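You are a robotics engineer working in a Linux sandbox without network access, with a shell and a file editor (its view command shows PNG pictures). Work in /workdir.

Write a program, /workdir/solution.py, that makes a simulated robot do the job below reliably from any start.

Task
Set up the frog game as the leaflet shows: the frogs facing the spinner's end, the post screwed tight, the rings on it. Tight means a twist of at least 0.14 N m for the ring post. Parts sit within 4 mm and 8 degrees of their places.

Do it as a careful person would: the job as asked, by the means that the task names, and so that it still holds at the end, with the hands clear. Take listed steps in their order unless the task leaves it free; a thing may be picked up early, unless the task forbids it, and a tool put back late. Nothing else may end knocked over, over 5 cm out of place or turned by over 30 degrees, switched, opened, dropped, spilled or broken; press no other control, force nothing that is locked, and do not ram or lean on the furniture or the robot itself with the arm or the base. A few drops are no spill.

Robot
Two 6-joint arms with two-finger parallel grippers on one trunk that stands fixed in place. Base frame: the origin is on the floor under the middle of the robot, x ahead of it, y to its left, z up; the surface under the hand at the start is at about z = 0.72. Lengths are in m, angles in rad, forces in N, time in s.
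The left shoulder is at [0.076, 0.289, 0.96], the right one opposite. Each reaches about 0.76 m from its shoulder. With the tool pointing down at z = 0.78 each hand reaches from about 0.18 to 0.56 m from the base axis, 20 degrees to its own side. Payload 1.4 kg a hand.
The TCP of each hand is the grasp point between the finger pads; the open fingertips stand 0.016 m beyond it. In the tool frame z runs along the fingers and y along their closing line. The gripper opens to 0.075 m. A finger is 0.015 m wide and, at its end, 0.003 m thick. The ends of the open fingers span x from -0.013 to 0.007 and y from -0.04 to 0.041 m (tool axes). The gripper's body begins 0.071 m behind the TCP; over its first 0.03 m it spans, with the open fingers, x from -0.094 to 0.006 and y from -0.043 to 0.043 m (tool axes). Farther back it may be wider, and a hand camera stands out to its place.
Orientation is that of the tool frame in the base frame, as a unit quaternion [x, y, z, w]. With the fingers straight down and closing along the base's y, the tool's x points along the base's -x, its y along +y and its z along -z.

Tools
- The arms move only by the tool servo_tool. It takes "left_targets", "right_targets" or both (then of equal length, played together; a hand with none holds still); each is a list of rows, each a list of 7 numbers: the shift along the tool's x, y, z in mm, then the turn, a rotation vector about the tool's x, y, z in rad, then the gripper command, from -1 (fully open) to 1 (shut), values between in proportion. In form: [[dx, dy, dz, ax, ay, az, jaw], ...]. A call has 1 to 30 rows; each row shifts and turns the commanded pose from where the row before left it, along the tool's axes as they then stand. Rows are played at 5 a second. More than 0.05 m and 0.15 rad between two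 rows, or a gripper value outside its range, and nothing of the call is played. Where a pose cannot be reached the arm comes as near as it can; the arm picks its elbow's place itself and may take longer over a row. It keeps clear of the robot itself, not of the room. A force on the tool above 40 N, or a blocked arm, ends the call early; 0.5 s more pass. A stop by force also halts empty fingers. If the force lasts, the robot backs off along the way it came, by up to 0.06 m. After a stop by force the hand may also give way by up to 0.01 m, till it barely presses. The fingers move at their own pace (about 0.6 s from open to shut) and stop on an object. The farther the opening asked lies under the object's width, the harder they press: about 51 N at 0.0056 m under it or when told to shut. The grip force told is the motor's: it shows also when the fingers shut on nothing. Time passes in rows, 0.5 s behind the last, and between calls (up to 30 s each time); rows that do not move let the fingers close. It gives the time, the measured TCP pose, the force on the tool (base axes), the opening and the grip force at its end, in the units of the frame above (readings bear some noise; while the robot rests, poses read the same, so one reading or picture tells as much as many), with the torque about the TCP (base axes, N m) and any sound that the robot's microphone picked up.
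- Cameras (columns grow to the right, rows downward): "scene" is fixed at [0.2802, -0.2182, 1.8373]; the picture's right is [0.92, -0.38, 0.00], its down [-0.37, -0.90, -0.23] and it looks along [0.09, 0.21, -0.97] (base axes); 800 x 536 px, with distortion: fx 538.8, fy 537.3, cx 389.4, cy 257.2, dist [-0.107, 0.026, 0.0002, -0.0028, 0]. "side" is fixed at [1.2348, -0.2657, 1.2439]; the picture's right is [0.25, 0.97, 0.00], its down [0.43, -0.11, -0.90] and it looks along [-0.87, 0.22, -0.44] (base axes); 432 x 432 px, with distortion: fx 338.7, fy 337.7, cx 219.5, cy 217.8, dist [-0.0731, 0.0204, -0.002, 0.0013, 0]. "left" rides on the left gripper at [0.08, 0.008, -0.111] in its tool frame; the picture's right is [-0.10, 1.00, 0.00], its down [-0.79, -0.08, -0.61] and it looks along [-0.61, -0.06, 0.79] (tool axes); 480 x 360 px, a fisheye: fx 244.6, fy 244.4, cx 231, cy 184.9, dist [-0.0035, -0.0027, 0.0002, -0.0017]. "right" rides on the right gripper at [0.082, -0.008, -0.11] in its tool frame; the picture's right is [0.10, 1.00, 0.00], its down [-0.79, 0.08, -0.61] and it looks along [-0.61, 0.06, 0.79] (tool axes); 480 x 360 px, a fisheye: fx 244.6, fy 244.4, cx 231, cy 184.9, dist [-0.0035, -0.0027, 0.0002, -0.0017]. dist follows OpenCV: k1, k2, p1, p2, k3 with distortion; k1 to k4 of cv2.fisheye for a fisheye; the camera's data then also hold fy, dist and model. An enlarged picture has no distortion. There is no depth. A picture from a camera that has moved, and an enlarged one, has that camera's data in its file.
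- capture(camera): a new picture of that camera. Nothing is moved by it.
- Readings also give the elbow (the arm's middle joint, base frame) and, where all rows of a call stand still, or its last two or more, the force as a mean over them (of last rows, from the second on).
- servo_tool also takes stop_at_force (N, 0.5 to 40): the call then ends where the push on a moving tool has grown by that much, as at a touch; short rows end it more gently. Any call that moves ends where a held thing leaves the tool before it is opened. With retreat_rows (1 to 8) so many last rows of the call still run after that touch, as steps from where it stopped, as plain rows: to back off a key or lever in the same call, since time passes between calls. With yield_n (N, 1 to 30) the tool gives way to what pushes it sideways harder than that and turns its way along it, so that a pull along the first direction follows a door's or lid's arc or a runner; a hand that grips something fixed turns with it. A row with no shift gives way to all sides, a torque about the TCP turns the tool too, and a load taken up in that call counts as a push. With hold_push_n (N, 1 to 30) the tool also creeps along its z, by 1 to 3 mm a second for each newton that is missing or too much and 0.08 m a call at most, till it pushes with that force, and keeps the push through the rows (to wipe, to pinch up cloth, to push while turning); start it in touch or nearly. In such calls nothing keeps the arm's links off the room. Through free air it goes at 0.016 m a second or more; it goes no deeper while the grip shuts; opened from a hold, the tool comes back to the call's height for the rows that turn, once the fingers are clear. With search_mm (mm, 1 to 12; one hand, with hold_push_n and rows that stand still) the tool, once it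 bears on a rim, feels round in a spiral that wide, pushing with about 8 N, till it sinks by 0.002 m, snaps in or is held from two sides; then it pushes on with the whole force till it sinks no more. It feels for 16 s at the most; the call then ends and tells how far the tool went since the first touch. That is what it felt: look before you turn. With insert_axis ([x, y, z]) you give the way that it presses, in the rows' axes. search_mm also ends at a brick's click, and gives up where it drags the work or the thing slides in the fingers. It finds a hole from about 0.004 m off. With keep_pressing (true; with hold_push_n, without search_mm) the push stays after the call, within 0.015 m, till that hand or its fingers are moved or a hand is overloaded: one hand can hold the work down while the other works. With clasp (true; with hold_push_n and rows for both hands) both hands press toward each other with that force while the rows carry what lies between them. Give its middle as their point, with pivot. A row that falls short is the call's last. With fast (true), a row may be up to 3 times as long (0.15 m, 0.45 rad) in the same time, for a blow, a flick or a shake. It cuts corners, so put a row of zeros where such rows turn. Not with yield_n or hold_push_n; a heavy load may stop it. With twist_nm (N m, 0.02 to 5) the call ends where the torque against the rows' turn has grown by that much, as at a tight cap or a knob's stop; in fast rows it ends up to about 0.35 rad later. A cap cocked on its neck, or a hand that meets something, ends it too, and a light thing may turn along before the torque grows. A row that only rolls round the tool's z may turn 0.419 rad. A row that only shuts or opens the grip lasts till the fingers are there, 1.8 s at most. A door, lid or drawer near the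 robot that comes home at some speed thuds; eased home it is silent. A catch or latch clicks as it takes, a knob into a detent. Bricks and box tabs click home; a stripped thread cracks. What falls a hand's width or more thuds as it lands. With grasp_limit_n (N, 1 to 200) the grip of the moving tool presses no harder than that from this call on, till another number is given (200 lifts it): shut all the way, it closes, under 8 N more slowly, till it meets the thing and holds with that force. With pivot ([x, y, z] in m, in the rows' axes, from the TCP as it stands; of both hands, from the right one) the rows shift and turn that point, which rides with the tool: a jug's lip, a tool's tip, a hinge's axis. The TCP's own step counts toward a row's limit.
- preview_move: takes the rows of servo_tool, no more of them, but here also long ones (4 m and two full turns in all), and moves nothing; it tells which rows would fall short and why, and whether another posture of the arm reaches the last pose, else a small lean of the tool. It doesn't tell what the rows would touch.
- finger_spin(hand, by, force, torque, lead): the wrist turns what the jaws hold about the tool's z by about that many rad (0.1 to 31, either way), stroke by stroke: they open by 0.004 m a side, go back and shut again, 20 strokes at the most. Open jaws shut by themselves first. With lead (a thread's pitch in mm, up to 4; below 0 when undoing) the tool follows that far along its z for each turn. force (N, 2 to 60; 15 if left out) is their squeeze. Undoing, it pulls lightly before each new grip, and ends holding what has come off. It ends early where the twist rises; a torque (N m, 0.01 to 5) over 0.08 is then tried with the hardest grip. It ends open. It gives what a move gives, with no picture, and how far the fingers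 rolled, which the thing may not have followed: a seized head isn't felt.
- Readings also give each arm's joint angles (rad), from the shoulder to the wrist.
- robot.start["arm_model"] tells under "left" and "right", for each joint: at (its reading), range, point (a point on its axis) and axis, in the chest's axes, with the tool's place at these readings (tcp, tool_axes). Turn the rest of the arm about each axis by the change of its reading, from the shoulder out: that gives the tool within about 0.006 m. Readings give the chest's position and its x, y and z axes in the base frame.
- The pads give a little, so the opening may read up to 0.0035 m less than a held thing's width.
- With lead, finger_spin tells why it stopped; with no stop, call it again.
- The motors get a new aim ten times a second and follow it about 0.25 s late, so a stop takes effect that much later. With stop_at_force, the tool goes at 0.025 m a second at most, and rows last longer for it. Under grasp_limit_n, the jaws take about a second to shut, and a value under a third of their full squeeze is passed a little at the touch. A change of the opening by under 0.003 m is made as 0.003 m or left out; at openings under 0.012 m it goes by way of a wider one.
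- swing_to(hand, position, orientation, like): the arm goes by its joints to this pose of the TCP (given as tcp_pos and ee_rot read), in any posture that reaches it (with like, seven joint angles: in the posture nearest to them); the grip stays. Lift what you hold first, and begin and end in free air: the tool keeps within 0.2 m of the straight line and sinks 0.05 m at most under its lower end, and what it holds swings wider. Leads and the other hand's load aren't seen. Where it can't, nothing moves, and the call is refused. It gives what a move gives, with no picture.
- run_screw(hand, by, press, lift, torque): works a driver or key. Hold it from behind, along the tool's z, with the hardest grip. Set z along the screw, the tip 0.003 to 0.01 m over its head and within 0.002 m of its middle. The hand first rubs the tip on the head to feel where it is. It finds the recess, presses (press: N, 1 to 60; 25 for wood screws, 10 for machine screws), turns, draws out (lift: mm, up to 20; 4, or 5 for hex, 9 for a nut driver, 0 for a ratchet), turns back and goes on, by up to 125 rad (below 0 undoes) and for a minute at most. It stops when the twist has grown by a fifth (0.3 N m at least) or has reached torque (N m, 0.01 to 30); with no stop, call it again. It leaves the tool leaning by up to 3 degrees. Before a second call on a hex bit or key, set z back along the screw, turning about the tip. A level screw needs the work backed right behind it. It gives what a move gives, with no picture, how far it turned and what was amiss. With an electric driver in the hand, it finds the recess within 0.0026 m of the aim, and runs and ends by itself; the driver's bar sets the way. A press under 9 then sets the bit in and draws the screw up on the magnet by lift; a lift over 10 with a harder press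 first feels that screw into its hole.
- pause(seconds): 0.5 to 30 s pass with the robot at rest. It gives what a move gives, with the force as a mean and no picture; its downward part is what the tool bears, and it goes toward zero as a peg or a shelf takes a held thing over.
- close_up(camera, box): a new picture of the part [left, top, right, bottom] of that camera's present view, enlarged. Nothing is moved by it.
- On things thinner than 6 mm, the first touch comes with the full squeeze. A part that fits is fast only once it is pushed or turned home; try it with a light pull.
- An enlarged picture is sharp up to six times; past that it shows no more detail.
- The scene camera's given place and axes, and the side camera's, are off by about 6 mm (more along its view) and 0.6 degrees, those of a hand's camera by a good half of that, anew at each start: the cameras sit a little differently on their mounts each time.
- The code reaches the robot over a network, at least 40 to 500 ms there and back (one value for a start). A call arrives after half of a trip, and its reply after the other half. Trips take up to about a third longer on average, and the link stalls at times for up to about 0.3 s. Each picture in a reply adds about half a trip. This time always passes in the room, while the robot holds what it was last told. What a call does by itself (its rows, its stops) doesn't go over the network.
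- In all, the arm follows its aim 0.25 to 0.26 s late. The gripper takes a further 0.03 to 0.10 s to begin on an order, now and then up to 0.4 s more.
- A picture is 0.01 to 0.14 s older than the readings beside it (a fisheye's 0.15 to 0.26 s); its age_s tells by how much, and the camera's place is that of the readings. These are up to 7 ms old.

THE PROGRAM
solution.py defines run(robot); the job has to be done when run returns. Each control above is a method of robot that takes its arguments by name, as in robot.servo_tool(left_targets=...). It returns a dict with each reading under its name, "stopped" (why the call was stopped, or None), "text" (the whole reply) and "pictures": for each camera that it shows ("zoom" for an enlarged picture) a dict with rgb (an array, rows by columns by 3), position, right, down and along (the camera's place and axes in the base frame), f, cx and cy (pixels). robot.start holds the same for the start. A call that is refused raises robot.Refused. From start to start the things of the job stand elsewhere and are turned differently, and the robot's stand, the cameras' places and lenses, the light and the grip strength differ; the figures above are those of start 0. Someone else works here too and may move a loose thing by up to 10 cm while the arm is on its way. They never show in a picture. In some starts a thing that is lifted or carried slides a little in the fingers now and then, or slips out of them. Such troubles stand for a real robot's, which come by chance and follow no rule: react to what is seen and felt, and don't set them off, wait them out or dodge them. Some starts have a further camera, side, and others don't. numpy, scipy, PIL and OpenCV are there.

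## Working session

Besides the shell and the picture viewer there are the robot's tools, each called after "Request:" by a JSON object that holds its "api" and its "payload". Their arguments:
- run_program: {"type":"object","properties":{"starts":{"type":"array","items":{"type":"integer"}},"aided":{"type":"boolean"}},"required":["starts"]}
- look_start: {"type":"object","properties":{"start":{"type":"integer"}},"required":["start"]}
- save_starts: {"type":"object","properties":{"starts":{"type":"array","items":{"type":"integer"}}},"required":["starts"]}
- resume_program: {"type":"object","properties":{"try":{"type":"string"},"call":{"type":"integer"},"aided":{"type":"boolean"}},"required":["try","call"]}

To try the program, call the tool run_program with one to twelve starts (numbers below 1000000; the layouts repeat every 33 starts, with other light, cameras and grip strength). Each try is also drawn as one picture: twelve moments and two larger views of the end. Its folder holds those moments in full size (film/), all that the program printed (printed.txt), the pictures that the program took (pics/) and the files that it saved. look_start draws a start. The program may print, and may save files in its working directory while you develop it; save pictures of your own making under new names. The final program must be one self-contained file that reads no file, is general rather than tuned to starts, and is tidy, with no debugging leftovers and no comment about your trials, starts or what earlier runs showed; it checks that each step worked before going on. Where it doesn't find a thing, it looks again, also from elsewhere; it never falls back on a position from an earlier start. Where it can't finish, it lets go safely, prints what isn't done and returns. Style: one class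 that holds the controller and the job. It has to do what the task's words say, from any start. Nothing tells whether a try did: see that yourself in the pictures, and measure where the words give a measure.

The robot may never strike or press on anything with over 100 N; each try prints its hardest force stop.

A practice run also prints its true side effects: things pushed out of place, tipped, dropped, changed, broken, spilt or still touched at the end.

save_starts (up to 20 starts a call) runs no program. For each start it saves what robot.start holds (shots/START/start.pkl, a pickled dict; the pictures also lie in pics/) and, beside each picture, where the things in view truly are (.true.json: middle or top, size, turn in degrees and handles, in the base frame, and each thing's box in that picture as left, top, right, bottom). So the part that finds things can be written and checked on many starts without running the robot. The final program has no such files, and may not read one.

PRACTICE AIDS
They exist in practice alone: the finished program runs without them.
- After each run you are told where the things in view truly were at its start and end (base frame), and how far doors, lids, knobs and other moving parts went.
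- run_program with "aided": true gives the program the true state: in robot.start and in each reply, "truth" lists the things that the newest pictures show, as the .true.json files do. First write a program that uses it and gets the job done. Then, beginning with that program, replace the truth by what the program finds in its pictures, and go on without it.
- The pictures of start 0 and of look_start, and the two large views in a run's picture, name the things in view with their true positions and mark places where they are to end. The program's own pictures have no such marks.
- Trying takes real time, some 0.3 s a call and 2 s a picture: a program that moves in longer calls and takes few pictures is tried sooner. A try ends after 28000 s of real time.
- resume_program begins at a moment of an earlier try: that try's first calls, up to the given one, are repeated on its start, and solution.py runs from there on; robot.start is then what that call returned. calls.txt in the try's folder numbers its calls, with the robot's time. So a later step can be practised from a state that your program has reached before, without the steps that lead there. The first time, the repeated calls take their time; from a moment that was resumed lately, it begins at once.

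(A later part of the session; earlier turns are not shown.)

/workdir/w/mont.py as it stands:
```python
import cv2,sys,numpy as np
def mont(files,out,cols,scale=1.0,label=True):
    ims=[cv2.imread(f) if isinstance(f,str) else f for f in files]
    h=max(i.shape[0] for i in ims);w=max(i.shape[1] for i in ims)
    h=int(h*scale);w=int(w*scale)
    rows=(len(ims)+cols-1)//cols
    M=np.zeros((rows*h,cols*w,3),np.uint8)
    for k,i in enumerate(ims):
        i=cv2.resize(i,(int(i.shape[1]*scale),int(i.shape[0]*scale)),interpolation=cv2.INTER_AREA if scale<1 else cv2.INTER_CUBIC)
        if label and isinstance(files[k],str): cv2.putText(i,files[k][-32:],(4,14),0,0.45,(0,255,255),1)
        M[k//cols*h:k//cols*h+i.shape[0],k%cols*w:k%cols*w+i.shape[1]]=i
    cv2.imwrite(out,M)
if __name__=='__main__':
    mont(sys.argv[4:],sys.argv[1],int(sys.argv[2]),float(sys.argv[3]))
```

```bash
cd /workdir; cat src/b_parts.py src/c_vision.py
```

```text
# ---------------------------------------------------------------- the kit; x to the right, y to the back, z up

def frame(middle, inner, wall, z, stuff, **how):
    """Four walls round a rectangular opening."""
    (x, y), (a, b) = middle, np.array(inner) / 2
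    return ([box((x + s * a, x + s * (a + wall)), (y - b - wall, y + b + wall), z, stuff, **how) for s in (1, -1)]
            + [box((x - a, x + a), (y + s * b, y + s * (b + wall)), z, stuff, **how) for s in (1, -1)])


CORNERS = [(-103, 83), (103, 83), (103, -83), (-103, -83)]
STUD = np.array([85, -127.8, 8])


def tray_shape():
    pieces = [box((-120, 120), (-100, 100), (0, 8), 'wood', pitch=4),
              box((50, 120), (-150, -100), (0, 8), 'wood', pitch=3),
              rod(STUD, STUD + 10 * Z, 2.6, 'steel', pitch=1), rim(STUD + 9.6 * Z, 2.6, 'steel')]
    for corner in CORNERS:
        pieces += frame(corner, (18.8, 18.8), 7.6, (8, 36), 'wood', pitch=3)
    for s in (1, -1):
        pieces += [box((s * 120, s * 112), (-66, 66), (8, 36), 'wood', pitch=4),
                   box((-86, 86), (s * 100, s * 92), (8, 36), 'wood', pitch=4)]
        pieces += [box((x, x + 5), (s * 92, s * 84), (8, 36), 'wood', pitch=2.5) for x in (-40.4, -28.6, 23.6, 35.4)]
    return shape(pieces)


def deck_shape():
    """The deck, with its top at z = 0."""
    pieces = [box((-120, 120), (-100, 100), (-8, 0), 'green', bevel=0, pitch=4), rim((0, -48, 0), -14.9, 'green')]
    pieces += [rim((x, y, 0), -4.25, 'green') for x, y in CORNERS]
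    pieces += frame((0, 36), (45.2, 51.2), 3, (0, 6), 'wood', pitch=4)
    pieces += frame((0, 85), (170.8, 6.8), 4, (0, 20), 'wood', pitch=5)
    for s in (1, -1):
        pieces += [rim((s * 60, y, 0), -15.9, 'green', pitch=3) for y in (-18, -66)]
        pieces += frame((s * 60, 40), (31.2, 35.2), 3, (0, 6), 'wood', pitch=4)
        pieces += frame((s * 103, 0), (6.8, 130.8), 4, (0, 12), 'wood', pitch=5)
        xs = (s * 16.5, s * 22.5)
        pieces.append(box(xs, (-56.7, -39.3), (0, 15.4), 'brass', bevel=0.3, pitch=3))
        prong = ((3.8, 15.4), (8.7, 15.4), (8.7, 28), (6.1, 28), (3.8, 24))
        pieces += [block([(x, -48 + t * y, z) for x in xs for y, z in prong], 'brass', bevel=0.3, pitch=3)
                   for t in (1, -1)]
    return shape(pieces)



DIVIDER = [(-91, 0), (91, 0), (91, 44), (-91, 44)]
SIDE_BOARD = [(-65, 0), (65, 0), (65, 75), (40, 75), (-65, 36)]
BACK_BOARD = [(s * x, z) for s in (1, -1) for x, z in ((85, 0), (85, 82), (72, 96.8), (52, 106.7), (27, 113), (0, 115))]
RACKED = [('divider', 76), ('divider', 38), ('side board', 0), ('side board', -38), ('back board', -76)]
BOARDS = {'divider': (DIVIDER, 'blue'), 'side board': (SIDE_BOARD, 'red'), 'back board': (BACK_BOARD, 'yellow')}
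LEG_SLOTS = (-78, -26, 26, 78)


def board_pieces(name, y=0, z=0):
    profile, stuff = BOARDS[name]
    return [block(sorted({(a, y + side, z + b) for a, b in profile for side in (-3, 3)}), stuff, pitch=2.5)]


def rack_pieces():
    return [box((-55, 55), (-90, 90), (0, 6), 'pale', pitch=4)] + [
        box((s * 43, s * 55), (y + t * 3.4, y + t * 9.2), (6, 28), 'pale', pitch=4)
        for _, y in RACKED for s in (1, -1) for t in (1, -1)]


def leg_pieces(x=0, z=0):
    return [box((x - 9, x + 9), (-9, 9), (z, z + 80), 'wood', pitch=1.5),
            rod((x, 0, z + 80), (x, 0, z + 88), 3.9, 'brass')]


def leg_rack_pieces():
    return [box((-98, 98), (-20, 20), (0, 5), 'pale', pitch=3)] + [
        wall for x in LEG_SLOTS for wall in frame((x, 0), (22, 22), 5, (5, 22), 'pale', pitch=3)]


def frog_shape(width, depth):
    """A frog that faces -y."""
    eggs = [((0, 1.3, 10.2), (10.8, 14.1, 9), -31, 'brass'), ((0, -4.2, 25.5), (10.8, 9.4, 4), -47, 'brass'),
            ((0, -7.9, 17.4), (10.4, 9.1, 4.2), 6, 'brass'), ((0, -8.6, 21.2), (8.7, 5.2, 3.9), -10, 'mouth')]
    for s in (1, -1):
        eggs += [((s * 6.5, -2.2, 29.6), (3, 3, 3), 0, 'brass'), ((s * 11, 6.8, 5.4), (3.6, 8.3, 6.1), 18, 'brass'),
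                 ((s * 9.3, -9.1, 6), (2.3, 2.3, 7.1), 0, 'brass')]
    scale = width / 30
    return shape([box((-width / 2, width / 2), (-depth / 2, depth / 2), (0, 12), 'brass', pitch=1.3)],
                 [(np.array(middle) * scale + 12 * Z, np.array(radii) * scale, lean, stuff)
                  for middle, radii, lean, stuff in eggs])


def spinner_shape():
    """The spinner about its middle, with the axle along x."""
    paddle = np.array(list(itertools.product((-15, 15), (-13.9, 13.9), (-1, 1))))
    return shape([rod(-27 * X, 27 * X, 3, 'steel', pitch=1)]
                 + [rim(s * 27 * X, 3, 'steel', axis=s * X, bevel=0.5) for s in (1, -1)]
                 + [block(paddle @ turn(X * s * 45 * DEG), 'steel', bevel=0.4, pitch=1.5) for s in (1, -1)])


def ring_shape():
    outer, inner = circle((0, 0, 0), 14.5, 12)[0], circle((0, 0, 1.2), 7.2, 12)[0]
    pieces = [block([*outer[[k - 1, k]], *inner[[k - 1, k]], *(outer[[k - 1, k]] + 9 * Z),
                     *(inner[[k - 1, k]] + 6.6 * Z)], 'brass', edges=False) for k in range(12)]
    for s in (1, -1):
        pieces += [rim(Z * (4.5 + s * 4.5), 14.5, 'brass', axis=s * Z, pitch=1.5),
                   rim(Z * (4.5 + s * 4.5), -8.15, 'brass', axis=s * Z, slope=1, pitch=2.5),
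                   rim(Z * (4.5 + s * 3.3), -7, 'brass', axis=s * Z, pitch=1.5)]
    return shape(pieces)


def post_shape():
    foot = circle((0, 0, 0), 13.9, 6)[0]
    return shape([block(np.r_[foot, foot + 16 * Z], 'steel', bevel=0, pitch=1.2),
                  rod(16 * Z, 60 * Z, 6, 'steel'), rim(60 * Z, 6, 'steel', bevel=0.6, pitch=1.2)])


# ---------------------------------------------------------------- the hand; lengths in mm along the tool's axes

FINGER = [(16, 6.0, -5.0, 0.0, 2.3), (8, 6.5, -14.3, 0.1, 3.6), (-2, 7.2, -22.5, 0.35, 5.0),
          (-12, 7.9, -29.2, 0.6, 6.1), (-22, 8.6, -36.6, 0.85, 9.5), (-34, 9.4, -45.4, 1.15, 14.0),
          (-46, 10.2, -53.1, 1.45, 18.5)]
PAD = np.array([0.0, 0.0, 10.0])
TIP_CORNERS = np.array([[6.0, 0.0, 16.0], [-6.0, 0.0, 16.0]])


def finger_pieces(side, gap_mm):
    """One finger as the hand's camera sees it; a row of FINGER is z, near x, far x, inner y and outer y."""
    cuts = [[(x, side * (gap_mm / 2 + y), z) for x in (near, far) for y in (inner, outer)]
            for z, near, far, inner, outer in FINGER]
    return [block(a + b, 'black', bevel=0, pitch=1.2) for a, b in zip(cuts, cuts[1:])]


def fingers_shape(gap_mm):
    model = shape(finger_pieces(1, gap_mm) + finger_pieces(-1, gap_mm))
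    rows = model.rows
    model.rows = rows[((np.abs(rows[:, 5]) > 0.2) & (rows[:, 2] > -30 * MM)) | (rows[:, 2] > 14 * MM)]
    return model


def hand_points(hand):
    """Points round the hand (m), the way each goes as the jaws open, and the room that each wants under it."""
    rows = []
    for z in (16, 11, 5, -1, -8, -15, -22, -29, -36, -43, -50):
        share = (16 - z) / 66
        xs = np.linspace(6 + 4 * share, -6 - 88 * share, 2 + int(share * 5))
        rows += [(x, s * y, z, s, 3 * share) for s in (1, -1) for y in (0, 3 + 20 * share)
                 for x in (xs if y else xs[[0, -1]])]
    rows += [(x, y, -52, 0, 6) for x in np.linspace(12, -98, 7) for y in (-18, -6, 6, 18)]
    rows += [(x, s * y, z, 0, 6) for x in np.linspace(12, -98, 7) for s in (1, -1) for y, z in ((34, -56), (48, -62))]
    rows += [(x, y, z, 0, 6) for x in (12, -98) for y in (-46, -30, -15, 0, 15, 30, 46) for z in (-75, -100)]
    rows += [(88 + x, 8 * SIDE[hand] + y, -117 + z, 0, 6) for y in (-14, -5, 5, 14)
             for x, z in ((19, 0), (10, 10), (0, 19), (-10, 10), (-19, 0), (10, -10), (0, -19))]
    rows += [(x, 8 * SIDE[hand] + y, -110, 0, 6) for x in range(0, 70, 11) for y in (-5, 5)]
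    rows += [(*p, 0, 6) for z, radius in ((-135, 42), (-175, 60)) for p in circle((-44, 0, z), radius, 14)[0]]
    rows = np.array(rows, float)
    return Record(points=rows[:, :3] * MM, opening=np.outer(rows[:, 3] / 2, Y), margin=rows[:, 4] * MM)
# ---------------------------------------------------------------- pictures

def make_view(picture):
    """A pinhole picture with its camera's data and a colour space in which edges are looked for."""
    rgb = np.ascontiguousarray(picture['rgb'], np.uint8)
    lab = cv2.cvtColor(cv2.GaussianBlur(rgb.astype(np.float32) / 255, (0, 0), 0.7), cv2.COLOR_RGB2LAB)
    axes = Rotation.from_matrix(np.array([picture['right'], picture['down'], picture['along']]).T).as_matrix()
    return Record(rgb=rgb, lab=lab, f=float(picture['f']), centre=np.array([picture['cx'], picture['cy']], float),
                  told=pose(picture['position'], axes), size=np.array(rgb.shape[1::-1]), cache={})


def project(view, points):
    return view.f * points[..., :2] / np.maximum(points[..., 2:], 1e-3) + view.centre


def ramp(value, zero, one):
    return np.clip((value - zero) / (one - zero), 0, 1)


def likeness(lab, stuff):
    """How well colours suit a material, from 0 to 1."""
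    light, chroma = lab[..., 0], np.hypot(lab[..., 1], lab[..., 2])
    strength = chroma / (light + 12)
    if stuff == 'black':
        return ramp(light, 36, 22) * ramp(chroma, 16, 9)
    if stuff == 'mouth':
        return ramp(light, 48, 34) * ramp(lab[..., 1] - 0.7 * lab[..., 2], -1, 3)
    if stuff == 'paper':
        return ramp(light, 30, 50) * ramp(strength, 0.3, 0.2)
    if stuff == 'steel':
        return 0.5 + 0.5 * ramp(strength, 0.4, 0.2)
    hue, width = HUES[stuff]
    off = np.abs(wrap(np.degrees(np.arctan2(lab[..., 2], lab[..., 1])) - hue, 360))
    return ramp(off, width + 10, width) * ramp(strength, 0.14, 0.30)


HUES = {'wood': (64, 16), 'green': (145, 26), 'blue': (284, 22), 'red': (32, 16), 'yellow': (88, 16),
        'brass': (88, 20), 'pale': (82, 22)}


def seen_edges(view, model, T, screens=()):
    """The model's edges as they would lie in the picture, with the model at T in the camera's frame.

    screens are other models, each with its pose in the camera's frame, that may stand in the way.
    """
    edges = outline(model, inverse(T)[:3, 3])
    points = apply(T, edges.points)
    uv = project(view, points)
    keep = (points[:, 2] > 0.02) & np.all((uv > 4) & (uv < view.size - 5), axis=1)
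    for other, U in screens:
        back = inverse(U)
        ahead = points[keep] - 3 * MM * unit(points[keep])
        keep[keep] = ~hidden(other, apply(back, ahead), back[:3, 3], 0.7 * MM)
    points, uv = points[keep], uv[keep]
    along = unit(project(view, points + 1e-4 * edges.along[keep] @ T[:3, :3].T) - uv)
    normal = along[:, ::-1] * [1, -1]
    out = project(view, points + 1e-4 * edges.out[keep] @ T[:3, :3].T) - uv
    normal *= np.where(np.sum(normal * out, 1) < 0, -1, 1)[:, None]
    return Record(points=edges.points[keep], uv=uv, normal=normal, kind=edges.kind[keep], stuff=edges.stuff[keep],
                  depth=points[:, 2])


def edge_candidates(view, edges, reach):
    """Up to four colour steps across each edge sample: their offsets in pixels and how likely each is."""
    steps = np.arange(-reach - 4, reach + 5, dtype=np.float32)
    profile = 0
    for side in (-2, -1, 0, 1, 2):
        at = (edges.uv + side * edges.normal[:, ::-1] * [1, -1])[:, None] + steps[:, None] * edges.normal[:, None]
        profile = profile + cv2.remap(view.lab, at.astype(np.float32), None, cv2.INTER_LINEAR,
                                      borderMode=cv2.BORDER_REPLICATE) / 5
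    slope = (profile[:, 2:] - profile[:, :-2]) / 2
    size = np.linalg.norm(slope, axis=2)
    before, here, after = size[:, 2:-4], size[:, 3:-3], size[:, 4:-2]
    like = np.zeros(profile.shape[:2], np.float32)
    for index in np.unique(edges.stuff):
        like[edges.stuff == index] = likeness(profile[edges.stuff == index], STUFFS[index])
    inside = np.maximum(like[:, :-8], like[:, 2:-6])
    outside = np.minimum(like[:, 8:], like[:, 6:-2])
    crease = np.where(slope[:, 3:-3, 0] < 0, 1.0, 0.45) * (0.35 + 0.65 * outside)
    suits = (0.04 + 0.96 * inside) * np.where(edges.kind[:, None], 1 - 0.35 * outside, crease)
    worth = np.where((here > before) & (here >= after), suits * ramp(here, 0.5, 1.2) * here / (here + 2.0), 0)
    offset = steps[4:-4] + 0.5 * (before - after) / np.minimum(before - 2 * here + after, -1e-6)
    best = np.argsort(-worth, axis=1)[:, :4]
    worth = np.take_along_axis(worth, best, 1)
    return np.where(worth > 0, np.take_along_axis(offset, best, 1), 0), worth


def edge_slopes(view, T, points, normal):
    """How far edge points move across their edges, in pixels, for a nudge of the model."""
    q = apply(T, points)
    across = np.c_[normal, -np.sum(normal * q[:, :2], 1) / q[:, 2]] * (view.f / q[:, 2:]) @ T[:3, :3]
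    return np.c_[across, np.cross(points, across)]


def spread(shifts, turns):
    """Information matrix for the given uncertainties in mm and degrees."""
    return np.diag(1 / np.r_[np.broadcast_to(shifts, 3) * MM, np.broadcast_to(turns, 3) * DEG] ** 2)


def refine(view, model, T, prior, trust, screens=(), blurs=(4.0, 2.0, 1.0, 0.7)):
    """Pulls the model at T onto the picture's edges, held to the pose prior by the information trust."""
    result = Record(T=T, support=0.0, count=0, info=np.zeros((6, 6)))
    for blur in blurs:
        edges = seen_edges(view, model, T, screens)
        if len(edges.uv) < 8:
            return result
        offset, worth = edge_candidates(view, edges, int(2.5 * blur + 2))
        share = 1 / (0.35 * (1 + len(edges.uv) / 40) ** 0.5 * max(1.0, blur)) ** 2
        for _ in range(4):
            moved = np.sum((project(view, apply(T, edges.points)) - edges.uv) * edges.normal, 1)
            miss = offset - moved[:, None]
            pull = worth * np.exp(-0.5 * (miss / blur) ** 2)
            weight = pull.sum(1) / (pull.sum(1) + 0.15)
            miss = np.sum(pull * miss, 1) / (pull.sum(1) + 1e-9)
            J = edge_slopes(view, T, edges.points, edges.normal)
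            info = share * (J.T * weight) @ J
            T = nudge(T, np.linalg.solve(info + trust, share * J.T @ (weight * miss) + trust @ gap(T, prior)))
        result = Record(T=T, support=float(np.mean(np.minimum(pull.max(1) / 0.45, 1))), count=len(miss), info=info,
                        edges=edges, miss=miss, weight=weight)
    return result


def edge_map(view, scale, stuff, sector):
    """Strength of the edges that face one of 16 ways and have the material behind them, in a shrunk picture."""
    if scale not in view.cache:
        lab = cv2.resize(view.lab, None, fx=1 / scale, fy=1 / scale, interpolation=cv2.INTER_AREA)
        gx, gy = cv2.Sobel(lab, cv2.CV_32F, 1, 0) / 8, cv2.Sobel(lab, cv2.CV_32F, 0, 1) / 8
        view.cache[scale] = lab, np.sum(gx * gx, 2), np.sum(gx * gy, 2), np.sum(gy * gy, 2)
    lab, xx, xy, yy = view.cache[scale]
    if (scale, stuff) not in view.cache:
        view.cache[scale, stuff] = likeness(lab, STUFFS[stuff]).astype(np.float32)
    if (scale, stuff, sector) not in view.cache:
        c, s = float(np.cos(sector * np.pi / 8)), float(np.sin(sector * np.pi / 8))
        square = np.maximum(c * c * xx + 2 * c * s * xy + s * s * yy, 0)
        size = np.sqrt(square)
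        inside, outside = [cv2.warpAffine(view.cache[scale, stuff], np.float32([[1, 0, d * c], [0, 1, d * s]]),
                                          lab.shape[1::-1]) for d in (1.5, -1.5)]
        worth = size / (size + 3) * (square / (xx + yy + 0.3)) ** 3 * (0.05 + 0.95 * inside) * (1 - 0.4 * outside)
        view.cache[scale, stuff, sector] = cv2.GaussianBlur(worth, (0, 0), 0.7)
    return view.cache[scale, stuff, sector]


def slide(view, model, T, reach, scale, screens=(), most=260):
    """Slides the model's edges over the picture by up to reach pixels; gives the best score and that pose."""
    edges = seen_edges(view, model, T, screens)
    if len(edges.uv) < 8:
        return 0.0, T
    r = int(np.ceil(reach / scale))
    votes = np.zeros((2 * r + 1, 2 * r + 1), np.float32)
    chosen = np.unique(np.linspace(0, len(edges.uv) - 1, most).astype(int))
    sectors = np.round(np.arctan2(edges.normal[:, 1], edges.normal[:, 0]) * 8 / np.pi).astype(int) % 16
    cells = np.round((edges.uv + 0.5) / scale - 0.5).astype(int)
    for i in chosen:
        worth = edge_map(view, scale, int(edges.stuff[i]), int(sectors[i]))
        u, v = cells[i]
        part = worth[max(v - r, 0):v + r + 1, max(u - r, 0):u + r + 1]
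        top, left = max(r - v, 0), max(r - u, 0)
        votes[top:top + part.shape[0], left:left + part.shape[1]] += part
    v, u = np.unravel_index(np.argmax(votes), votes.shape)
    middle = apply(T, edges.points).mean(0)
    goal = middle + np.array([u - r, v - r, 0]) * scale * middle[2] / view.f
    return float(votes[v, u]) / len(chosen), pose(goal - middle) @ T
```

```bash
cd /workdir; cat src/d_arm.py src/e_kinds.py; cat w/feas.py
```

```text
# ---------------------------------------------------------------- arms

HANDS = ('left', 'right')
SIDE = {'left': 1.0, 'right': -1.0}
DOWN = np.diag([-1.0, 1.0, -1.0])
SHOULDER_OUT, UPPER_ARM, FOREARM, WRIST_DROP = 0.02, 0.264, np.array([0.245, 0.06]), 0.074
WRIST_TO_TCP = np.array([0.044, 0.0, 0.1663])
JOINT_LOW = np.array([-2.58, -1.535, 0.035, -1.535, -1.535, -2.059])
JOINT_HIGH = np.array([2.58, 2.059, 3.054, 1.535, 1.535, 2.059])


def arm_base(hand):
    return np.array([0.06, 0.3 * SIDE[hand], 0.96])


def joints_read(reply, hand):
    """The six joint angles of a reply, counted the same way round for both arms."""
    q, s = reply[hand + '_joint angles'], SIDE[hand]
    return np.array([-s * q[0], q[1], q[3], q[4], s * (q[5] - np.pi / 2), s * q[6]])


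def arm_chain(hand, q):
    """The tool's pose for joint angles q, and a point on each joint's axis with that axis."""
    R = turn(Z * q[0])
    across = R[:, 1]
    shoulder = arm_base(hand) + SHOULDER_OUT * R[:, 0]
    elbow = shoulder + R @ turn(Y * q[1]) @ (Z * UPPER_ARM)
    bend = elbow + R @ turn(Y * (q[1] + q[2] - np.pi / 2)) @ [FOREARM[0], 0, FOREARM[1]]
    R = R @ turn(Y * (q[1] + q[2] + q[3] - np.pi))
    wrist = bend - WRIST_DROP * R[:, 2]
    rolled = R @ turn(X * q[4]) @ turn(Z * q[5])
    axes = rolled @ DOWN
    return (pose(wrist + axes @ WRIST_TO_TCP, axes), np.array([arm_base(hand), shoulder, elbow, bend, wrist, wrist]),
            np.array([Z, across, across, across, R[:, 0], rolled[:, 2]]))


def arm_joints(hand, T):
    """Joint angles for tool poses (one or a stack), and the room left before a limit: about rad, below 0 if none."""
    wrist = T[..., :3, 3] - T[..., :3, :3] @ WRIST_TO_TCP - arm_base(hand)
    swing = np.arctan2(wrist[..., 1], wrist[..., 0])
    c, s = np.cos(swing)[..., None], np.sin(swing)[..., None]
    R = T[..., :3, :3] @ DOWN
    row0, row1, row2 = c * R[..., 0, :] + s * R[..., 1, :], c * R[..., 1, :] - s * R[..., 0, :], R[..., 2, :]
    pitch = np.arctan2(row0[..., 2], row2[..., 2])
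    lean, roll = -np.arcsin(np.clip(row1[..., 2], -1, 1)), np.arctan2(row1[..., 0], row1[..., 1])
    out = np.hypot(wrist[..., 0], wrist[..., 1]) - SHOULDER_OUT + WRIST_DROP * np.sin(pitch)
    up = wrist[..., 2] + WRIST_DROP * np.cos(pitch)
    span, fore = np.hypot(out, up), np.linalg.norm(FOREARM)
    fold = np.arccos(np.clip((span ** 2 - UPPER_ARM ** 2 - fore ** 2) / (2 * UPPER_ARM * fore), -1, 1))
    lift = np.arctan2(out, up) - np.arctan2(fore * np.sin(fold), UPPER_ARM + fore * np.cos(fold))
    elbow = fold + np.arctan2(FOREARM[1], FOREARM[0])
    q = np.stack([swing, lift, elbow, pitch + np.pi - lift - elbow, lean, roll], -1)
    room = np.minimum(np.minimum(q - JOINT_LOW, JOINT_HIGH - q).min(-1), (UPPER_ARM + fore - span) * 10)
    return q, room


def mount_told(hand):
    """The hand camera in the tool's frame, as it is meant to sit."""
    place = np.array([0.0804, 0.0078 * SIDE[hand], -0.111])
    along = unit(np.array([-0.609, -0.0597 * SIDE[hand], 0.791]))
    right = unit(np.cross(along, Z))
    return pose(place, np.array([right, np.cross(along, right), along]).T)


# ---------------------------------------------------------------- kinds of parts: symmetry, rests and grips

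def turns(axis, count):
    return [spin(axis * 2 * np.pi * k / count) for k in range(count)]


def grips(place, closing, width, tilts, down=-Z, floor=None, cost=0.0, spare=16):
    """Tool poses that pinch a part at place (mm), tilted about the closing line by degrees toward the camera.

    With floor, the lowest corner of the fingertips is put at that height. spare is the extra opening.
    """
    found = []
    for y, tilt in itertools.product((closing, -closing), tilts):
        axes = np.array([np.cross(y, down), y, down]).T @ turn(-Y * tilt * DEG)
        at = np.asarray(place, float) - axes @ PAD
        if floor is not None:
            at[2] = floor - (TIP_CORNERS @ axes[2]).min()
        found.append((pose(at * MM, axes), width * MM, min(width + spare, 75) * MM, cost))
    return found


def inside(model, points):
    depth = np.maximum.reduceat(points @ model.planes[:, :3].T + model.planes[:, 3], model.starts, axis=1)
    return depth.min(1) < -0.8 * MM


def make_kind(name, model, stuff, holds=(), symmetry=(np.eye(4),), rests=(np.eye(4),), **more):
    """A kind of part. Grips in which the hand would run into the part itself are left out."""
    hands = [hand_points(hand) for hand in HANDS]
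    holds = [hold for hold in holds if not any(
        inside(model, apply(hold[0], hand.points + hand.opening * hold[1])).any() for hand in hands)]
    columns = [np.array(column) for column in zip(*holds)] or [None] * 4
    middle = (model.low + model.high) / 2
    return Record(name=name, model=model, stuff=stuff, symmetry=np.array(symmetry), rests=rests, middle=middle,
                  radius=np.linalg.norm((model.corners - middle)[:, :2], axis=1).max(),
                  grips=columns[0], widths=columns[1], openings=columns[2], costs=columns[3], **more)


def make_kinds():
    tilts = range(-30, 81, 8)
    tops = {'divider': [(x, 34) for x in range(-75, 76, 25)],
            'side board': [(-52, 30), (-30, 38), (-5, 47), (20, 57), (45, 63)],
            'back board': [(s * x, z) for s in (1, -1) for x, z in ((10, 102), (40, 97), (62, 88), (73, 72))]}
    kinds = [make_kind(name, shape(board_pieces(name)), BOARDS[name][1],
                       [g for x, z in places for g in grips((x, 0, z), Y, 6, tilts, cost=(x / 90) ** 2)],
                       turns(Z, 1 if name == 'side board' else 2)) for name, places in tops.items()]
    for name, width, depth in (('large frog', 44, 50), ('small frog', 30, 34)):
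        kinds.append(make_kind(name, frog_shape(width, depth), 'brass',
                               grips((0, 0, 0), X, width, tilts, floor=4.5)
                               + grips((0, 0, 0), Y, depth, tilts, floor=4.5, cost=0.2)))
    kinds += [
        make_kind('leg', shape(leg_pieces()), 'wood',
                  grips((0, 0, 58), X, 18, tilts) + grips((0, 0, 58), Y, 18, tilts), turns(Z, 4)),
        make_kind('spinner', spinner_shape(), 'steel', grips((0, 0, 0), X, 54, range(0, 360, 10), spare=14),
                  [a @ b for a in turns(X, 36) for b in turns(Z, 2)], [shift(z=10.5 * MM)]),
        make_kind('ring', ring_shape(), 'brass',
                  [g for S in turns(Z, 24)[:12] for g in grips((0, 0, 0), S[:3, 0], 29, range(-24, 50, 8), floor=0.8)],
                  turns(Z, 24)),
        make_kind('post', post_shape(), 'steel',
                  [g for S in turns(Z, 12)[:6] for z in (32, 48) for g in grips((0, 0, z), S[:3, 0], 12,
                                                                              range(-80, 81, 10), spare=20)],
                  turns(Z, 12), [shift(z=12 * MM) @ spin(X * np.pi / 2), np.eye(4)]),
        make_kind('deck', deck_shape(), 'green', grips((0, -48, 11), X, 45, tilts)),
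        make_kind('tray', tray_shape(), 'wood'),
        make_kind('rack', shape(rack_pieces()), 'pale'),
        make_kind('leg rack', shape(leg_rack_pieces()), 'pale', symmetry=turns(Z, 2))]
    return {kind.name: kind for kind in kinds}


# ---------------------------------------------------------------- heights over the table

TABLE, CELL = 0.72, 2 * MM
MAP_LOW, MAP_SIZE = np.array([0.0, -0.8]), np.array([500, 800])
BERTHS = (2 * MM, 5 * MM, 11 * MM)


def relief(model, T):
    """The top of a model at T: the first map cell under it and the heights from there on."""
    corners = apply(T, model.corners)
    first = np.clip(((corners[:, :2].min(0) - MAP_LOW) / CELL).astype(int) - 1, 0, MAP_SIZE - 1)
    last = np.clip(((corners[:, :2].max(0) - MAP_LOW) / CELL).astype(int) + 2, first + 1, MAP_SIZE)
    grid = np.stack(np.meshgrid(*map(np.arange, first, last), indexing='ij'), -1)
    back = inverse(T)
    feet = apply(back, np.c_[(grid.reshape(-1, 2) + 0.5) * CELL + MAP_LOW, np.zeros(grid.size // 2)])
    up = back[:3, 2]
    rate = model.planes[:, :3] @ up + 1e-9
    cut = -(feet @ model.planes[:, :3].T + model.planes[:, 3] - 0.3 * MM) / rate
    enter = np.maximum.reduceat(np.where(rate < 0, cut, 0), model.starts, axis=1)
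    leave = np.minimum.reduceat(np.where(rate > 0, cut, 2), model.starts, axis=1)
    top = np.where(enter < leave, leave, 0).max(1)
    for middle, axes, _ in model.eggs:
        p, d = np.linalg.solve(axes, (feet - middle).T).T, np.linalg.solve(axes, up)
        root = (p @ d) ** 2 - (d @ d) * (np.sum(p * p, 1) - 1)
        top = np.maximum(top, np.where(root > 0, (np.sqrt(np.abs(root)) - p @ d) / (d @ d), 0))
    return first, top.reshape(grid.shape[:2]).astype(np.float32)


def height_maps(reliefs):
    """Heights of all things, widened by each of the BERTHS."""
    heights = np.full(MAP_SIZE, TABLE, np.float32)
    for (i, j), top in reliefs:
        part = heights[i:i + top.shape[0], j:j + top.shape[1]]
        np.maximum(part, top, out=part)
    sizes = [2 * int(round(berth / CELL + 0.01)) + 1 for berth in BERTHS]
    return [cv2.dilate(heights, cv2.getStructuringElement(cv2.MORPH_ELLIPSE, (n, n))) for n in sizes]


def headroom(maps, points):
    """How far points lie over each of the height maps."""
    cells = np.clip(((points[..., :2] - MAP_LOW) / CELL).astype(int), 0, MAP_SIZE - 1)
    index = cells[..., 0] * MAP_SIZE[1] + cells[..., 1]
    return np.array([points[..., 2] - heights.ravel()[index] for heights in maps])


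import sys,json,time;sys.path.insert(0,'/workdir/dev')
from fit import *
t=time.time();K=make_kinds();print(time.time()-t,{k:None if v.grips is None else len(v.grips) for k,v in K.items()})
HP={h:hand_points(h) for h in HANDS}
def rate(h,tools,openings,lift,maps):
    room=np.minimum(arm_joints(h,tools)[1],arm_joints(h,shift(z=lift)@tools)[1])
    cost=np.full(len(tools),np.inf);ok=np.flatnonzero(room>0.05)
    if len(ok):
        H=HP[h];P=(H.points+H.opening*openings[ok,None,None])@tools[ok,:3,:3].transpose(0,2,1)+tools[ok,None,:3,3]
        free=(headroom(maps,P)-H.margin).min(-1)>0
        cost[ok]=np.where(free[0],1.5*~free[1]+0.4*~free[2]+0.2/room[ok]+(1+tools[ok,2,2])*2,np.inf)
    return cost,room
def world(s):
    T=json.load(open(f'shots/{s}/pics/000_scene.true.json'))['things'];W=[]
    for t in T:
        n=t['name'];k=[b for a,b in(('deck','deck'),('divider','divider'),('side','side board'),('back','back board'),('leg','leg'),('large','large frog'),('small','small frog'),('spinner','spinner'),('ring','ring')) if a in n][0]
        z=t['foot_top_z'][0]+{'deck':.008,'spinner':.0105}.get(k,0)
        W.append(Record(kind=K[k],T=pose([*t['centre'][:2],z],turn(Z*t['yaw']*DEG))))
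    red=max([w for w in W if w.kind.name=='side board'],key=lambda w:w.T[1,3]);W.append(Record(kind=K['rack'],T=shift(z=-.006)@red.T))
    legs=[w.T for w in W if w.kind.name=='leg'];W.append(Record(kind=K['leg rack'],T=pose([*np.mean([l[:2,3] for l in legs],0),.72],legs[0][:3,:3])))
    d=[w for w in W if w.kind.name=='deck'][0];W.append(Record(kind=K['tray'],T=pose([*TR[s],.72],turn(Z*-np.pi/2))))
    return W
try:TR=pickle.load(open('w/trays.pkl','rb'))
except Exception:
    TR={}
    for s in range(12):
        c=pickle.load(open(f'shots/{s}/start.pkl','rb'))['pictures']['scene'];Km=np.array([[c['f'],0,c['cx']],[0,c['fy'],c['cy']],[0,0,1]]);K2=np.array([[c['f']*2,0,c['cx']*2],[0,c['f']*2,c['cy']*2],[0,0,1]])
        m1,m2=cv2.initUndistortRectifyMap(Km,np.array(c['dist'],float),None,K2,(1600,1072),cv2.CV_32FC1)
        v=make_view({**c,'rgb':cv2.remap(c['rgb'],m1,m2,cv2.INTER_CUBIC),'f':c['f']*2,'cx':c['cx']*2,'cy':c['cy']*2})
        d=[t for t in json.load(open(f'shots/{s}/pics/000_scene.true.json'))['things'] if 'deck' in t['name']][0]['centre']
        W=pose([d[0]-.015,d[1]-.295,.72],turn(Z*-np.pi/2));sc,U=slide(v,K['tray'].model,inverse(v.told)@W,50,2);U=v.told@U
        TR[s]=U[:2,3]+(U[:2,3]-v.told[:2,3])*(U[2,3]-.72)/(v.told[2,3]-U[2,3]);print(s,round(sc,2),TR[s],TR[s]-d[:2])
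    pickle.dump(TR,open('w/trays.pkl','wb'))
def at(x,y,z,a=0):return pose(np.array([x,y,z])*MM,turn(Z*a*DEG))
STEPS=[('divider',at(s*32,0,8,90),.04) for s in(-1,1)]+[('leg',at(x,y,8),.04) for x,y in CORNERS]+[('deck',at(0,0,96),.03),('large frog',at(0,36,98),.03),('small frog',at(-60,40,98),.03),('small frog',at(60,40,98),.03),('spinner',at(0,-48,114.4),.03),('back board',at(0,85,96),.032),('side board',at(-103,0,96,90),.025),('side board',at(103,0,96,90),.025),('ring',at(*STUD[:2],40),.04)]
if __name__=='__main__':
  pull=np.array([float(a) for a in sys.argv[1:4]]) if len(sys.argv)>3 else np.zeros(3)
  for s in range(12):
    W=world(s);tray=W[-1];tray.T=pose(tray.T[:3,3]+[*pull[:2]*MM,0],turn(Z*pull[2]*DEG)@tray.T[:3,:3]);out=[]
    for w in W:w.done=False;w.rel=relief(w.kind.model,w.T)
    for name,G,lift in STEPS:
        k=K[name];G=tray.T@G;best=(np.inf,None,'');fl=''
        for w in [w for w in W if w.kind is k and not w.done]:
            maps=height_maps([o.rel for o in W if o is not w])
            for h in HANDS:
                a,_=rate(h,w.T@k.grips,k.openings,.04,maps)
                b,_=rate(h,(G@k.symmetry[:,None]@k.grips).reshape(-1,4,4),np.tile(k.widths+.006,len(k.symmetry)),lift,maps);b=b.reshape(len(k.symmetry),-1).min(0)
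                c=a+b+k.costs;i=np.argmin(c)
                if np.isfinite(a).any():fl+=h[0]
                if np.isfinite(b).any():fl+=h[0].upper()
                if c[i]<best[0] or best[1] is None:best=(c[i],w,f'{h[0]}{c[i]:.0f}/{np.degrees(np.arccos(-(w.T@k.grips[i])[2,2])):.0f}')
        out.append(name[:2]+':'+(best[2] if np.isfinite(best[0]) else '['+''.join(sorted(set(fl)))+']'))
        w=best[1];w.T=G;w.done=True;w.rel=relief(k.model,G)
    print(s,tray.T[:2,3].round(2),' '.join(out))
```

```bash
cd /workdir; cat dev/base.py dev/core.py dev/fit.py; ls runs runs/*/ | head -80; time python3 w/feas.py; time python3 w/feas.py -45 0 0
```

```text
import numpy as np, cv2, pickle, time
from scipy.spatial.transform import Rotation as Rot
DOWN=np.diag([-1.,1,-1])
def rz(a): return Rot.from_rotvec([0,0,a]).as_matrix()
def ry(a): return Rot.from_rotvec([0,a,0]).as_matrix()
def rx(a): return Rot.from_rotvec([a,0,0]).as_matrix()
class Dev:
    def __init__(s,robot):
        s.r=robot; s.last=robot.start; s.jaw={'left':-1,'right':-1}; s.log=[]
    def pose(s,h):
        return np.array(s.last[h+'_tcp_pos']),Rot.from_quat(s.last[h+'_ee_rot']).as_matrix()
    def rows(s,p0,R0,p,R,jaw,step=0.04,turn=0.14):
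        rv=Rot.from_matrix(R0.T@R).as_rotvec()
        n=int(max(1,np.ceil(np.linalg.norm(p-p0)/step),np.ceil(np.linalg.norm(rv)/turn)))
        out=[];Rc=R0
        for i in range(n):
            out.append([*(Rc.T@(p-p0)/n*1000),*(rv/n),jaw]); Rc=Rc@Rot.from_rotvec(rv/n).as_matrix()
        return [[float(v) for v in r] for r in out]
    def move(s,h,p,R=None,jaw=None,step=0.04,**kw):
        p0,R0=s.pose(h)
        if R is None:R=R0
        if jaw is not None:s.jaw[h]=jaw
        rows=s.rows(p0,R0,np.array(p,float),R,s.jaw[h],step)
        for i in range(0,len(rows),30):
            s.last=s.r.servo_tool(**{h+'_targets':rows[i:i+30]},**kw)
            if s.last['stopped']: print('stopped',s.last['stopped']);break
        p1,R1=s.pose(h)
        e=np.linalg.norm(p1-p)
        if e>0.006: print('short',h,np.round(p,3),np.round(p1,3))
        return s.last
    def zoom(s,cam,box,tag=''):
        r=s.r.close_up(camera=cam,box=[float(b) for b in box]); z=r['pictures']['zoom']
        s.log.append(dict(cam=cam,tag=tag,pic=z,read={k:v for k,v in s.last.items() if k not in('pictures','text')},truth=r.get('truth')))
        return z
    def cap(s,cam,tag=''):
        r=s.r.capture(camera=cam); z=r['pictures'][cam]
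        s.log.append(dict(cam=cam,tag=tag,pic=z,read={k:v for k,v in s.last.items() if k not in('pictures','text')},truth=r.get('truth')))
        return z
    def aim(s,h,target,dist,yaw,tilt):
        """tool pose whose camera looks at target from dist"""
        R=rz(yaw)@ry(tilt)@DOWN
        cam=np.array([0.081,0.008 if h=='left' else -0.008,-0.11])
        d=np.array([-0.30,0,0.954])
        p=np.array(target)-R@(cam+d*dist)
        return p,R
    def save(s): pickle.dump(s.log,open('log.pkl','wb'))
for _f in ('a_geom','b_parts','c_vision','d_arm','e_kinds'): exec(compile(open(f'/workdir/src/{_f}.py').read(),_f,'exec'))
def told(r,h): return pose(r[h+'_tcp_pos'],Rotation.from_quat(r[h+'_ee_rot']).as_matrix())
np.set_printoptions(precision=3,suppress=True,linewidth=170)
import sys;sys.path.insert(0,'/workdir/dev');sys.path.insert(0,'/workdir/w')
from core import *
from scipy.spatial import cKDTree
from mont import mont
import pickle
def draw(view,model,T,screens=(),s=2,img=None,col=None,gamma=1):
    im=cv2.resize(view.rgb[...,::-1],None,fx=s,fy=s,interpolation=cv2.INTER_CUBIC) if img is None else img
    if gamma!=1: im=(255*(im/255.)**gamma).astype(np.uint8)
    e=seen_edges(view,model,T,screens)
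    for uv,n,k in zip(e.uv,e.normal,e.kind):
        q=(uv+0.5)*s-0.5;t=n[::-1]*[1,-1]*1.2
        cv2.line(im,tuple(np.round((q-t)*16).astype(int)),tuple(np.round((q+t)*16).astype(int)),col or ((255,0,255) if k else (255,255,0)),1,cv2.LINE_AA,4)
    return im
def bundle(fn,p,free,groups,blurs=(6,4,3,2,1.5,1,1),sig=3.0,kinds=(0,1)):
    """groups: Record(T,prior,trust,pics=[Record(view,arg,pre(optional 4x4),screens)]); model=fn(p,arg); pose in camera = pre@T"""
    p=dict(p);p0=dict(p);n=len(free)
    for blur in blurs:
        cache={}
        def M(k,arg):
            if (k,arg) not in cache: cache[k,arg]=fn(p if k is None else {**p,k:p[k]+0.02},arg)
            return cache[k,arg]
        data=[]
        for gi,g in enumerate(groups):
            for c in g.pics:
                T=getattr(c,'pre',np.eye(4))@g.T
                e=seen_edges(c.view,M(None,c.arg),T,getattr(c,'screens',()))
                if len(e.uv)<5:continue
                off,worth=edge_candidates(c.view,e,int(2.5*blur+2));worth=worth*np.isin(e.kind,kinds)[:,None];D=[]
                for k in free:
                    e2=seen_edges(c.view,M(k,c.arg),T,());d,i=cKDTree(np.c_[e2.uv,e2.normal*10]).query(np.c_[e.uv,e.normal*10])
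                    D.append(np.where(d<0.8,np.sum((e2.uv[i]-e.uv)*e.normal,1),0)/0.02)
                J=np.zeros((len(off),n+6*len(groups)));J[:,:n]=np.array(D).T if n else 0;J[:,n+6*gi:n+6*gi+6]=edge_slopes(c.view,T,e.points,e.normal)
                data.append((J,off,worth,gi))
        J=np.concatenate([d[0] for d in data]);off=np.concatenate([d[1] for d in data]);worth=np.concatenate([d[2] for d in data])
        A0=np.zeros((J.shape[1],)*2);b0=np.zeros(J.shape[1]);A0[:n,:n]=np.eye(n)/sig**2;b0[:n]=[(p0[k]-p[k])/sig**2 for k in free]
        for gi,g in enumerate(groups):
            s=slice(n+6*gi,n+6*gi+6);A0[s,s]=g.trust;b0[s]=g.trust@gap(g.T,g.prior)
        x=np.zeros(J.shape[1])
        for _ in range(6):
            miss=off-(J@x)[:,None];pull=worth*np.exp(-0.5*(miss/blur)**2);w=pull.sum(1)/(pull.sum(1)+0.15)/(1.0*max(1,blur))**2
            m=np.sum(pull*off,1)/(pull.sum(1)+1e-9);A=A0+(J.T*w)@J;x=np.linalg.solve(A,b0+J.T@(w*m))
        for k,v in zip(free,x):p[k]+=float(v)
        for gi,g in enumerate(groups):g.T=nudge(g.T,x[n+6*gi:n+6*gi+6])
    sd=np.sqrt(np.diag(np.linalg.inv(A)))
    sup=np.minimum(pull.max(1)/0.45,1);i=0;o=[]
    for d in data:o.append(round(float(sup[i:i+len(d[1])].mean()),2));i+=len(d[1])
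    print(o);print(', '.join(f'{k}={p[k]:.2f}({s:.2f})' for k,s in zip(free,sd)))
    return p
def locate(view,m,T,reach=70,yaws=(-8,-4,0,4,8),scale=3,screens=(),trust=None):
    best=sorted([slide(view,m,nudge(T,np.array([0,0,0,0,0,y*DEG])),reach,scale,screens) for y in yaws],key=lambda b:-b[0])
    return max([refine(view,m,U,U,spread(20,4) if trust is None else trust,screens,(8,5,3,2,1,0.8)) for sc,U in best[:3]],key=lambda r:r.support)
import json,glob
def load_pic(png):
    p=json.load(open(png[:-4]+'.json'));p['rgb']=cv2.imread(png)[...,::-1].copy();return p
runs:
001_start0
003_start0
004_start0
005_start0
006_start0
006_start10
006_start6
007_start0
008_start1
008_start6
009_start1

runs/001_start0/:
calls.txt
film
film.png
pics
printed.txt
solution.py

runs/003_start0/:
calls.txt
film
film.png
pics
printed.txt
solution.py

runs/004_start0/:
calls.txt
film
film.png
log.pkl
pics
printed.txt
solution.py

runs/005_start0/:
calls.txt
film
film.png
log.pkl
pics
printed.txt
solution.py

runs/006_start0/:
calls.txt
film
film.png
log.pkl
pics
printed.txt
solution.py

runs/006_start10/:
calls.txt
film
film.png
log.pkl
pics
printed.txt
solution.py

runs/006_start6/:
calls.txt
film
film.png
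log.pkl
pics
printed.txt
solution.py

runs/007_start0/:
calls.txt
film
film.png
log.pkl
pics
0.8478684425354004 {'divider': 196, 'side board': 134, 'back board': 212, 'large frog': 56, 'small frog': 56, 'leg': 56, 'spinner': 72, 'ring': 240, 'post': 396, 'deck': 25, 'tray': None, 'rack': None, 'leg rack': None}
0 [ 0.46 -0.  ] di:r1/18 di:r1/18 le:l1/26 le:r1/34 le:l1/26 le:l1/2 de:l1/18 la:r3/26 sm:r2/50 sm:[LRr] sp:r1/20 ba:r3/58 si:r2/34 si:r1/18 ri:r1/24
1 [0.44 0.06] di:r1/34 di:r1/26 le:l1/18 le:r1/34 le:l1/10 le:l1/2 de:l1/10 la:r2/34 sm:[LRlr] sm:r2/26 sp:r1/0 ba:r3/58 si:r2/50 si:r1/26 ri:r1/8
2 [0.51 0.09] di:r2/42 di:r2/50 le:l1/26 le:r2/50 le:l1/18 le:l1/10 de:l1/18 la:r2/50 sm:l3/34 sm:r2/42 sp:r2/0 ba:r6/74 si:r6/66 si:r1/34 ri:r1/8
3 [0.42 0.11] di:r1/34 di:r1/18 le:l1/10 le:l1/26 le:l1/2 le:l1/6 de:l1/10 la:r2/42 sm:l1/18 sm:l2/18 sp:r1/0 ba:r3/58 si:l3/50 si:r1/18 ri:r1/8
4 [0.49 0.1 ] di:r2/42 di:r1/34 le:l1/26 le:l2/42 le:l1/10 le:l1/10 de:l1/18 la:r3/50 sm:[Lr] sm:r4/42 sp:r2/10 ba:r4/74 si:r5/66 si:r1/34 ri:r1/8
5 [0.52 0.16] di:l2/34 di:l2/42 le:l1/26 le:l2/34 le:l1/10 le:l1/10 de:l1/18 la:[Llr] sm:[Llr] sm:r3/50 sp:r2/10 ba:[lr] si:l2/50 si:r2/34 ri:r1/8
6 [ 0.51 -0.  ] di:r1/26 di:r1/26 le:l1/34 le:r3/50 le:l1/26 le:l1/10 de:l1/26 la:l2/42 sm:l2/34 sm:[LR] sp:r1/0 ba:r5/74 si:r2/42 si:r1/18 ri:r1/24
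7 [0.52 0.15] di:l2/42 di:r2/42 le:l1/26 le:l2/42 le:l1/10 le:l1/10 de:l1/18 la:l1/26 sm:l3/34 sm:[LRr] sp:r5/10 ba:[lr] si:l3/58 si:r2/34 ri:r1/8
8 [0.46 0.1 ] di:l1/26 di:r1/26 le:l1/18 le:l1/34 le:l1/10 le:l1/2 de:l1/10 la:r3/42 sm:l2/34 sm:[LRr] sp:r1/10 ba:r4/66 si:l2/50 si:r1/18 ri:r1/8
9 [0.45 0.  ] di:r1/18 di:r1/18 le:l1/18 le:r1/34 le:l1/18 le:l1/2 de:l1/18 la:[LR] sm:[LRlr] sm:r2/18 sp:r1/20 ba:r3/58 si:r2/34 si:r1/18 ri:r1/24
10 [0.51 0.05] di:r2/34 di:r1/26 le:l1/26 le:l3/50 le:l1/18 le:l1/10 de:l1/18 la:r6/50 sm:l2/42 sm:r2/34 sp:r2/40 ba:r5/74 si:r3/58 si:r1/26 ri:l1/8
11 [ 0.57 -0.  ] di:r2/34 di:r2/34 le:l2/42 le:[Rlr] le:l2/42 le:l1/10 de:l1/34 la:[LRlr] sm:r4/50 sm:r2/42 sp:r2/40 ba:[r] si:r3/50 si:r2/42 ri:r1/24
1.3852436542510986 {'divider': 196, 'side board': 134, 'back board': 212, 'large frog': 56, 'small frog': 56, 'leg': 56, 'spinner': 72, 'ring': 240, 'post': 396, 'deck': 25, 'tray': None, 'rack': None, 'leg rack': None}
0 [ 0.41 -0.  ] di:r1/18 di:r1/18 le:l1/18 le:r1/34 le:l1/18 le:l1/2 de:l1/10 la:r3/26 sm:r2/50 sm:[LRr] sp:r1/20 ba:r2/42 si:r1/26 si:r1/18 ri:r1/8
1 [0.4  0.06] di:r1/26 di:r1/26 le:l1/10 le:l1/26 le:l1/2 le:l1/2 de:l1/10 la:r1/26 sm:r4/34 sm:r2/18 sp:r1/0 ba:r2/42 si:r2/42 si:r1/18 ri:r1/8
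2 [0.47 0.09] di:r2/42 di:r2/34 le:l1/18 le:l2/34 le:l1/10 le:l1/10 de:l1/18 la:r2/42 sm:l2/42 sm:r2/34 sp:r1/0 ba:r4/66 si:r3/66 si:r1/34 ri:r1/8
3 [0.37 0.11] di:r1/26 di:r1/18 le:l1/2 le:l1/18 le:l1/2 le:l1/6 de:l1/10 la:r1/34 sm:l1/10 sm:r1/18 sp:r1/0 ba:r2/42 si:r3/58 si:r1/18 ri:r1/8
4 [0.45 0.1 ] di:r2/34 di:r1/34 le:l1/18 le:l1/34 le:l1/10 le:l0/10 de:l1/10 la:r2/42 sm:[LRr] sm:r3/34 sp:r1/10 ba:r3/66 si:r4/58 si:r1/34 ri:r1/8
5 [0.47 0.16] di:l2/34 di:r2/42 le:l1/18 le:l1/26 le:l1/10 le:l1/10 de:l1/18 la:[Llr] sm:[Llr] sm:r3/50 sp:r2/10 ba:r4/74 si:l3/50 si:r1/34 ri:r1/8
6 [ 0.46 -0.  ] di:r1/26 di:r1/26 le:l1/26 le:r3/50 le:l1/18 le:l1/10 de:l1/18 la:r3/26 sm:[LR] sm:[LR] sp:r1/0 ba:r3/58 si:r2/34 si:r1/18 ri:r1/24
7 [0.47 0.15] di:l2/42 di:r2/42 le:l1/18 le:l1/34 le:l1/10 le:l1/10 de:l1/18 la:l1/10 sm:l2/34 sm:[LRr] sp:r5/10 ba:r4/74 si:l3/58 si:r1/34 ri:r1/8
8 [0.42 0.1 ] di:l1/26 di:r1/18 le:l1/10 le:l1/26 le:l1/10 le:l1/2 de:l1/10 la:r2/34 sm:[LRr] sm:r2/26 sp:r1/10 ba:r3/50 si:l3/50 si:r1/18 ri:r1/8
9 [0.4 0. ] di:r1/18 di:r1/18 le:l1/10 le:r1/34 le:l1/18 le:l1/2 de:l1/10 la:r1/34 sm:r2/26 sm:r2/18 sp:r1/20 ba:r2/34 si:r1/26 si:r1/18 ri:r1/8
10 [0.47 0.05] di:r1/34 di:r1/26 le:l1/18 le:l2/42 le:l1/18 le:l1/10 de:l1/18 la:r4/42 sm:l2/42 sm:r2/26 sp:r2/40 ba:r3/66 si:r2/50 si:r1/18 ri:r1/8
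11 [ 0.52 -0.  ] di:r2/34 di:r1/34 le:l1/34 le:l6/58 le:l1/34 le:l1/10 de:l1/26 la:r5/50 sm:r2/42 sm:r2/42 sp:r2/40 ba:[r] si:r2/50 si:r2/42 ri:r1/24
real	0m17.590s
user	0m17.626s
sys	0m4.220s

real	0m24.787s
user	0m23.561s
sys	0m5.934s
```

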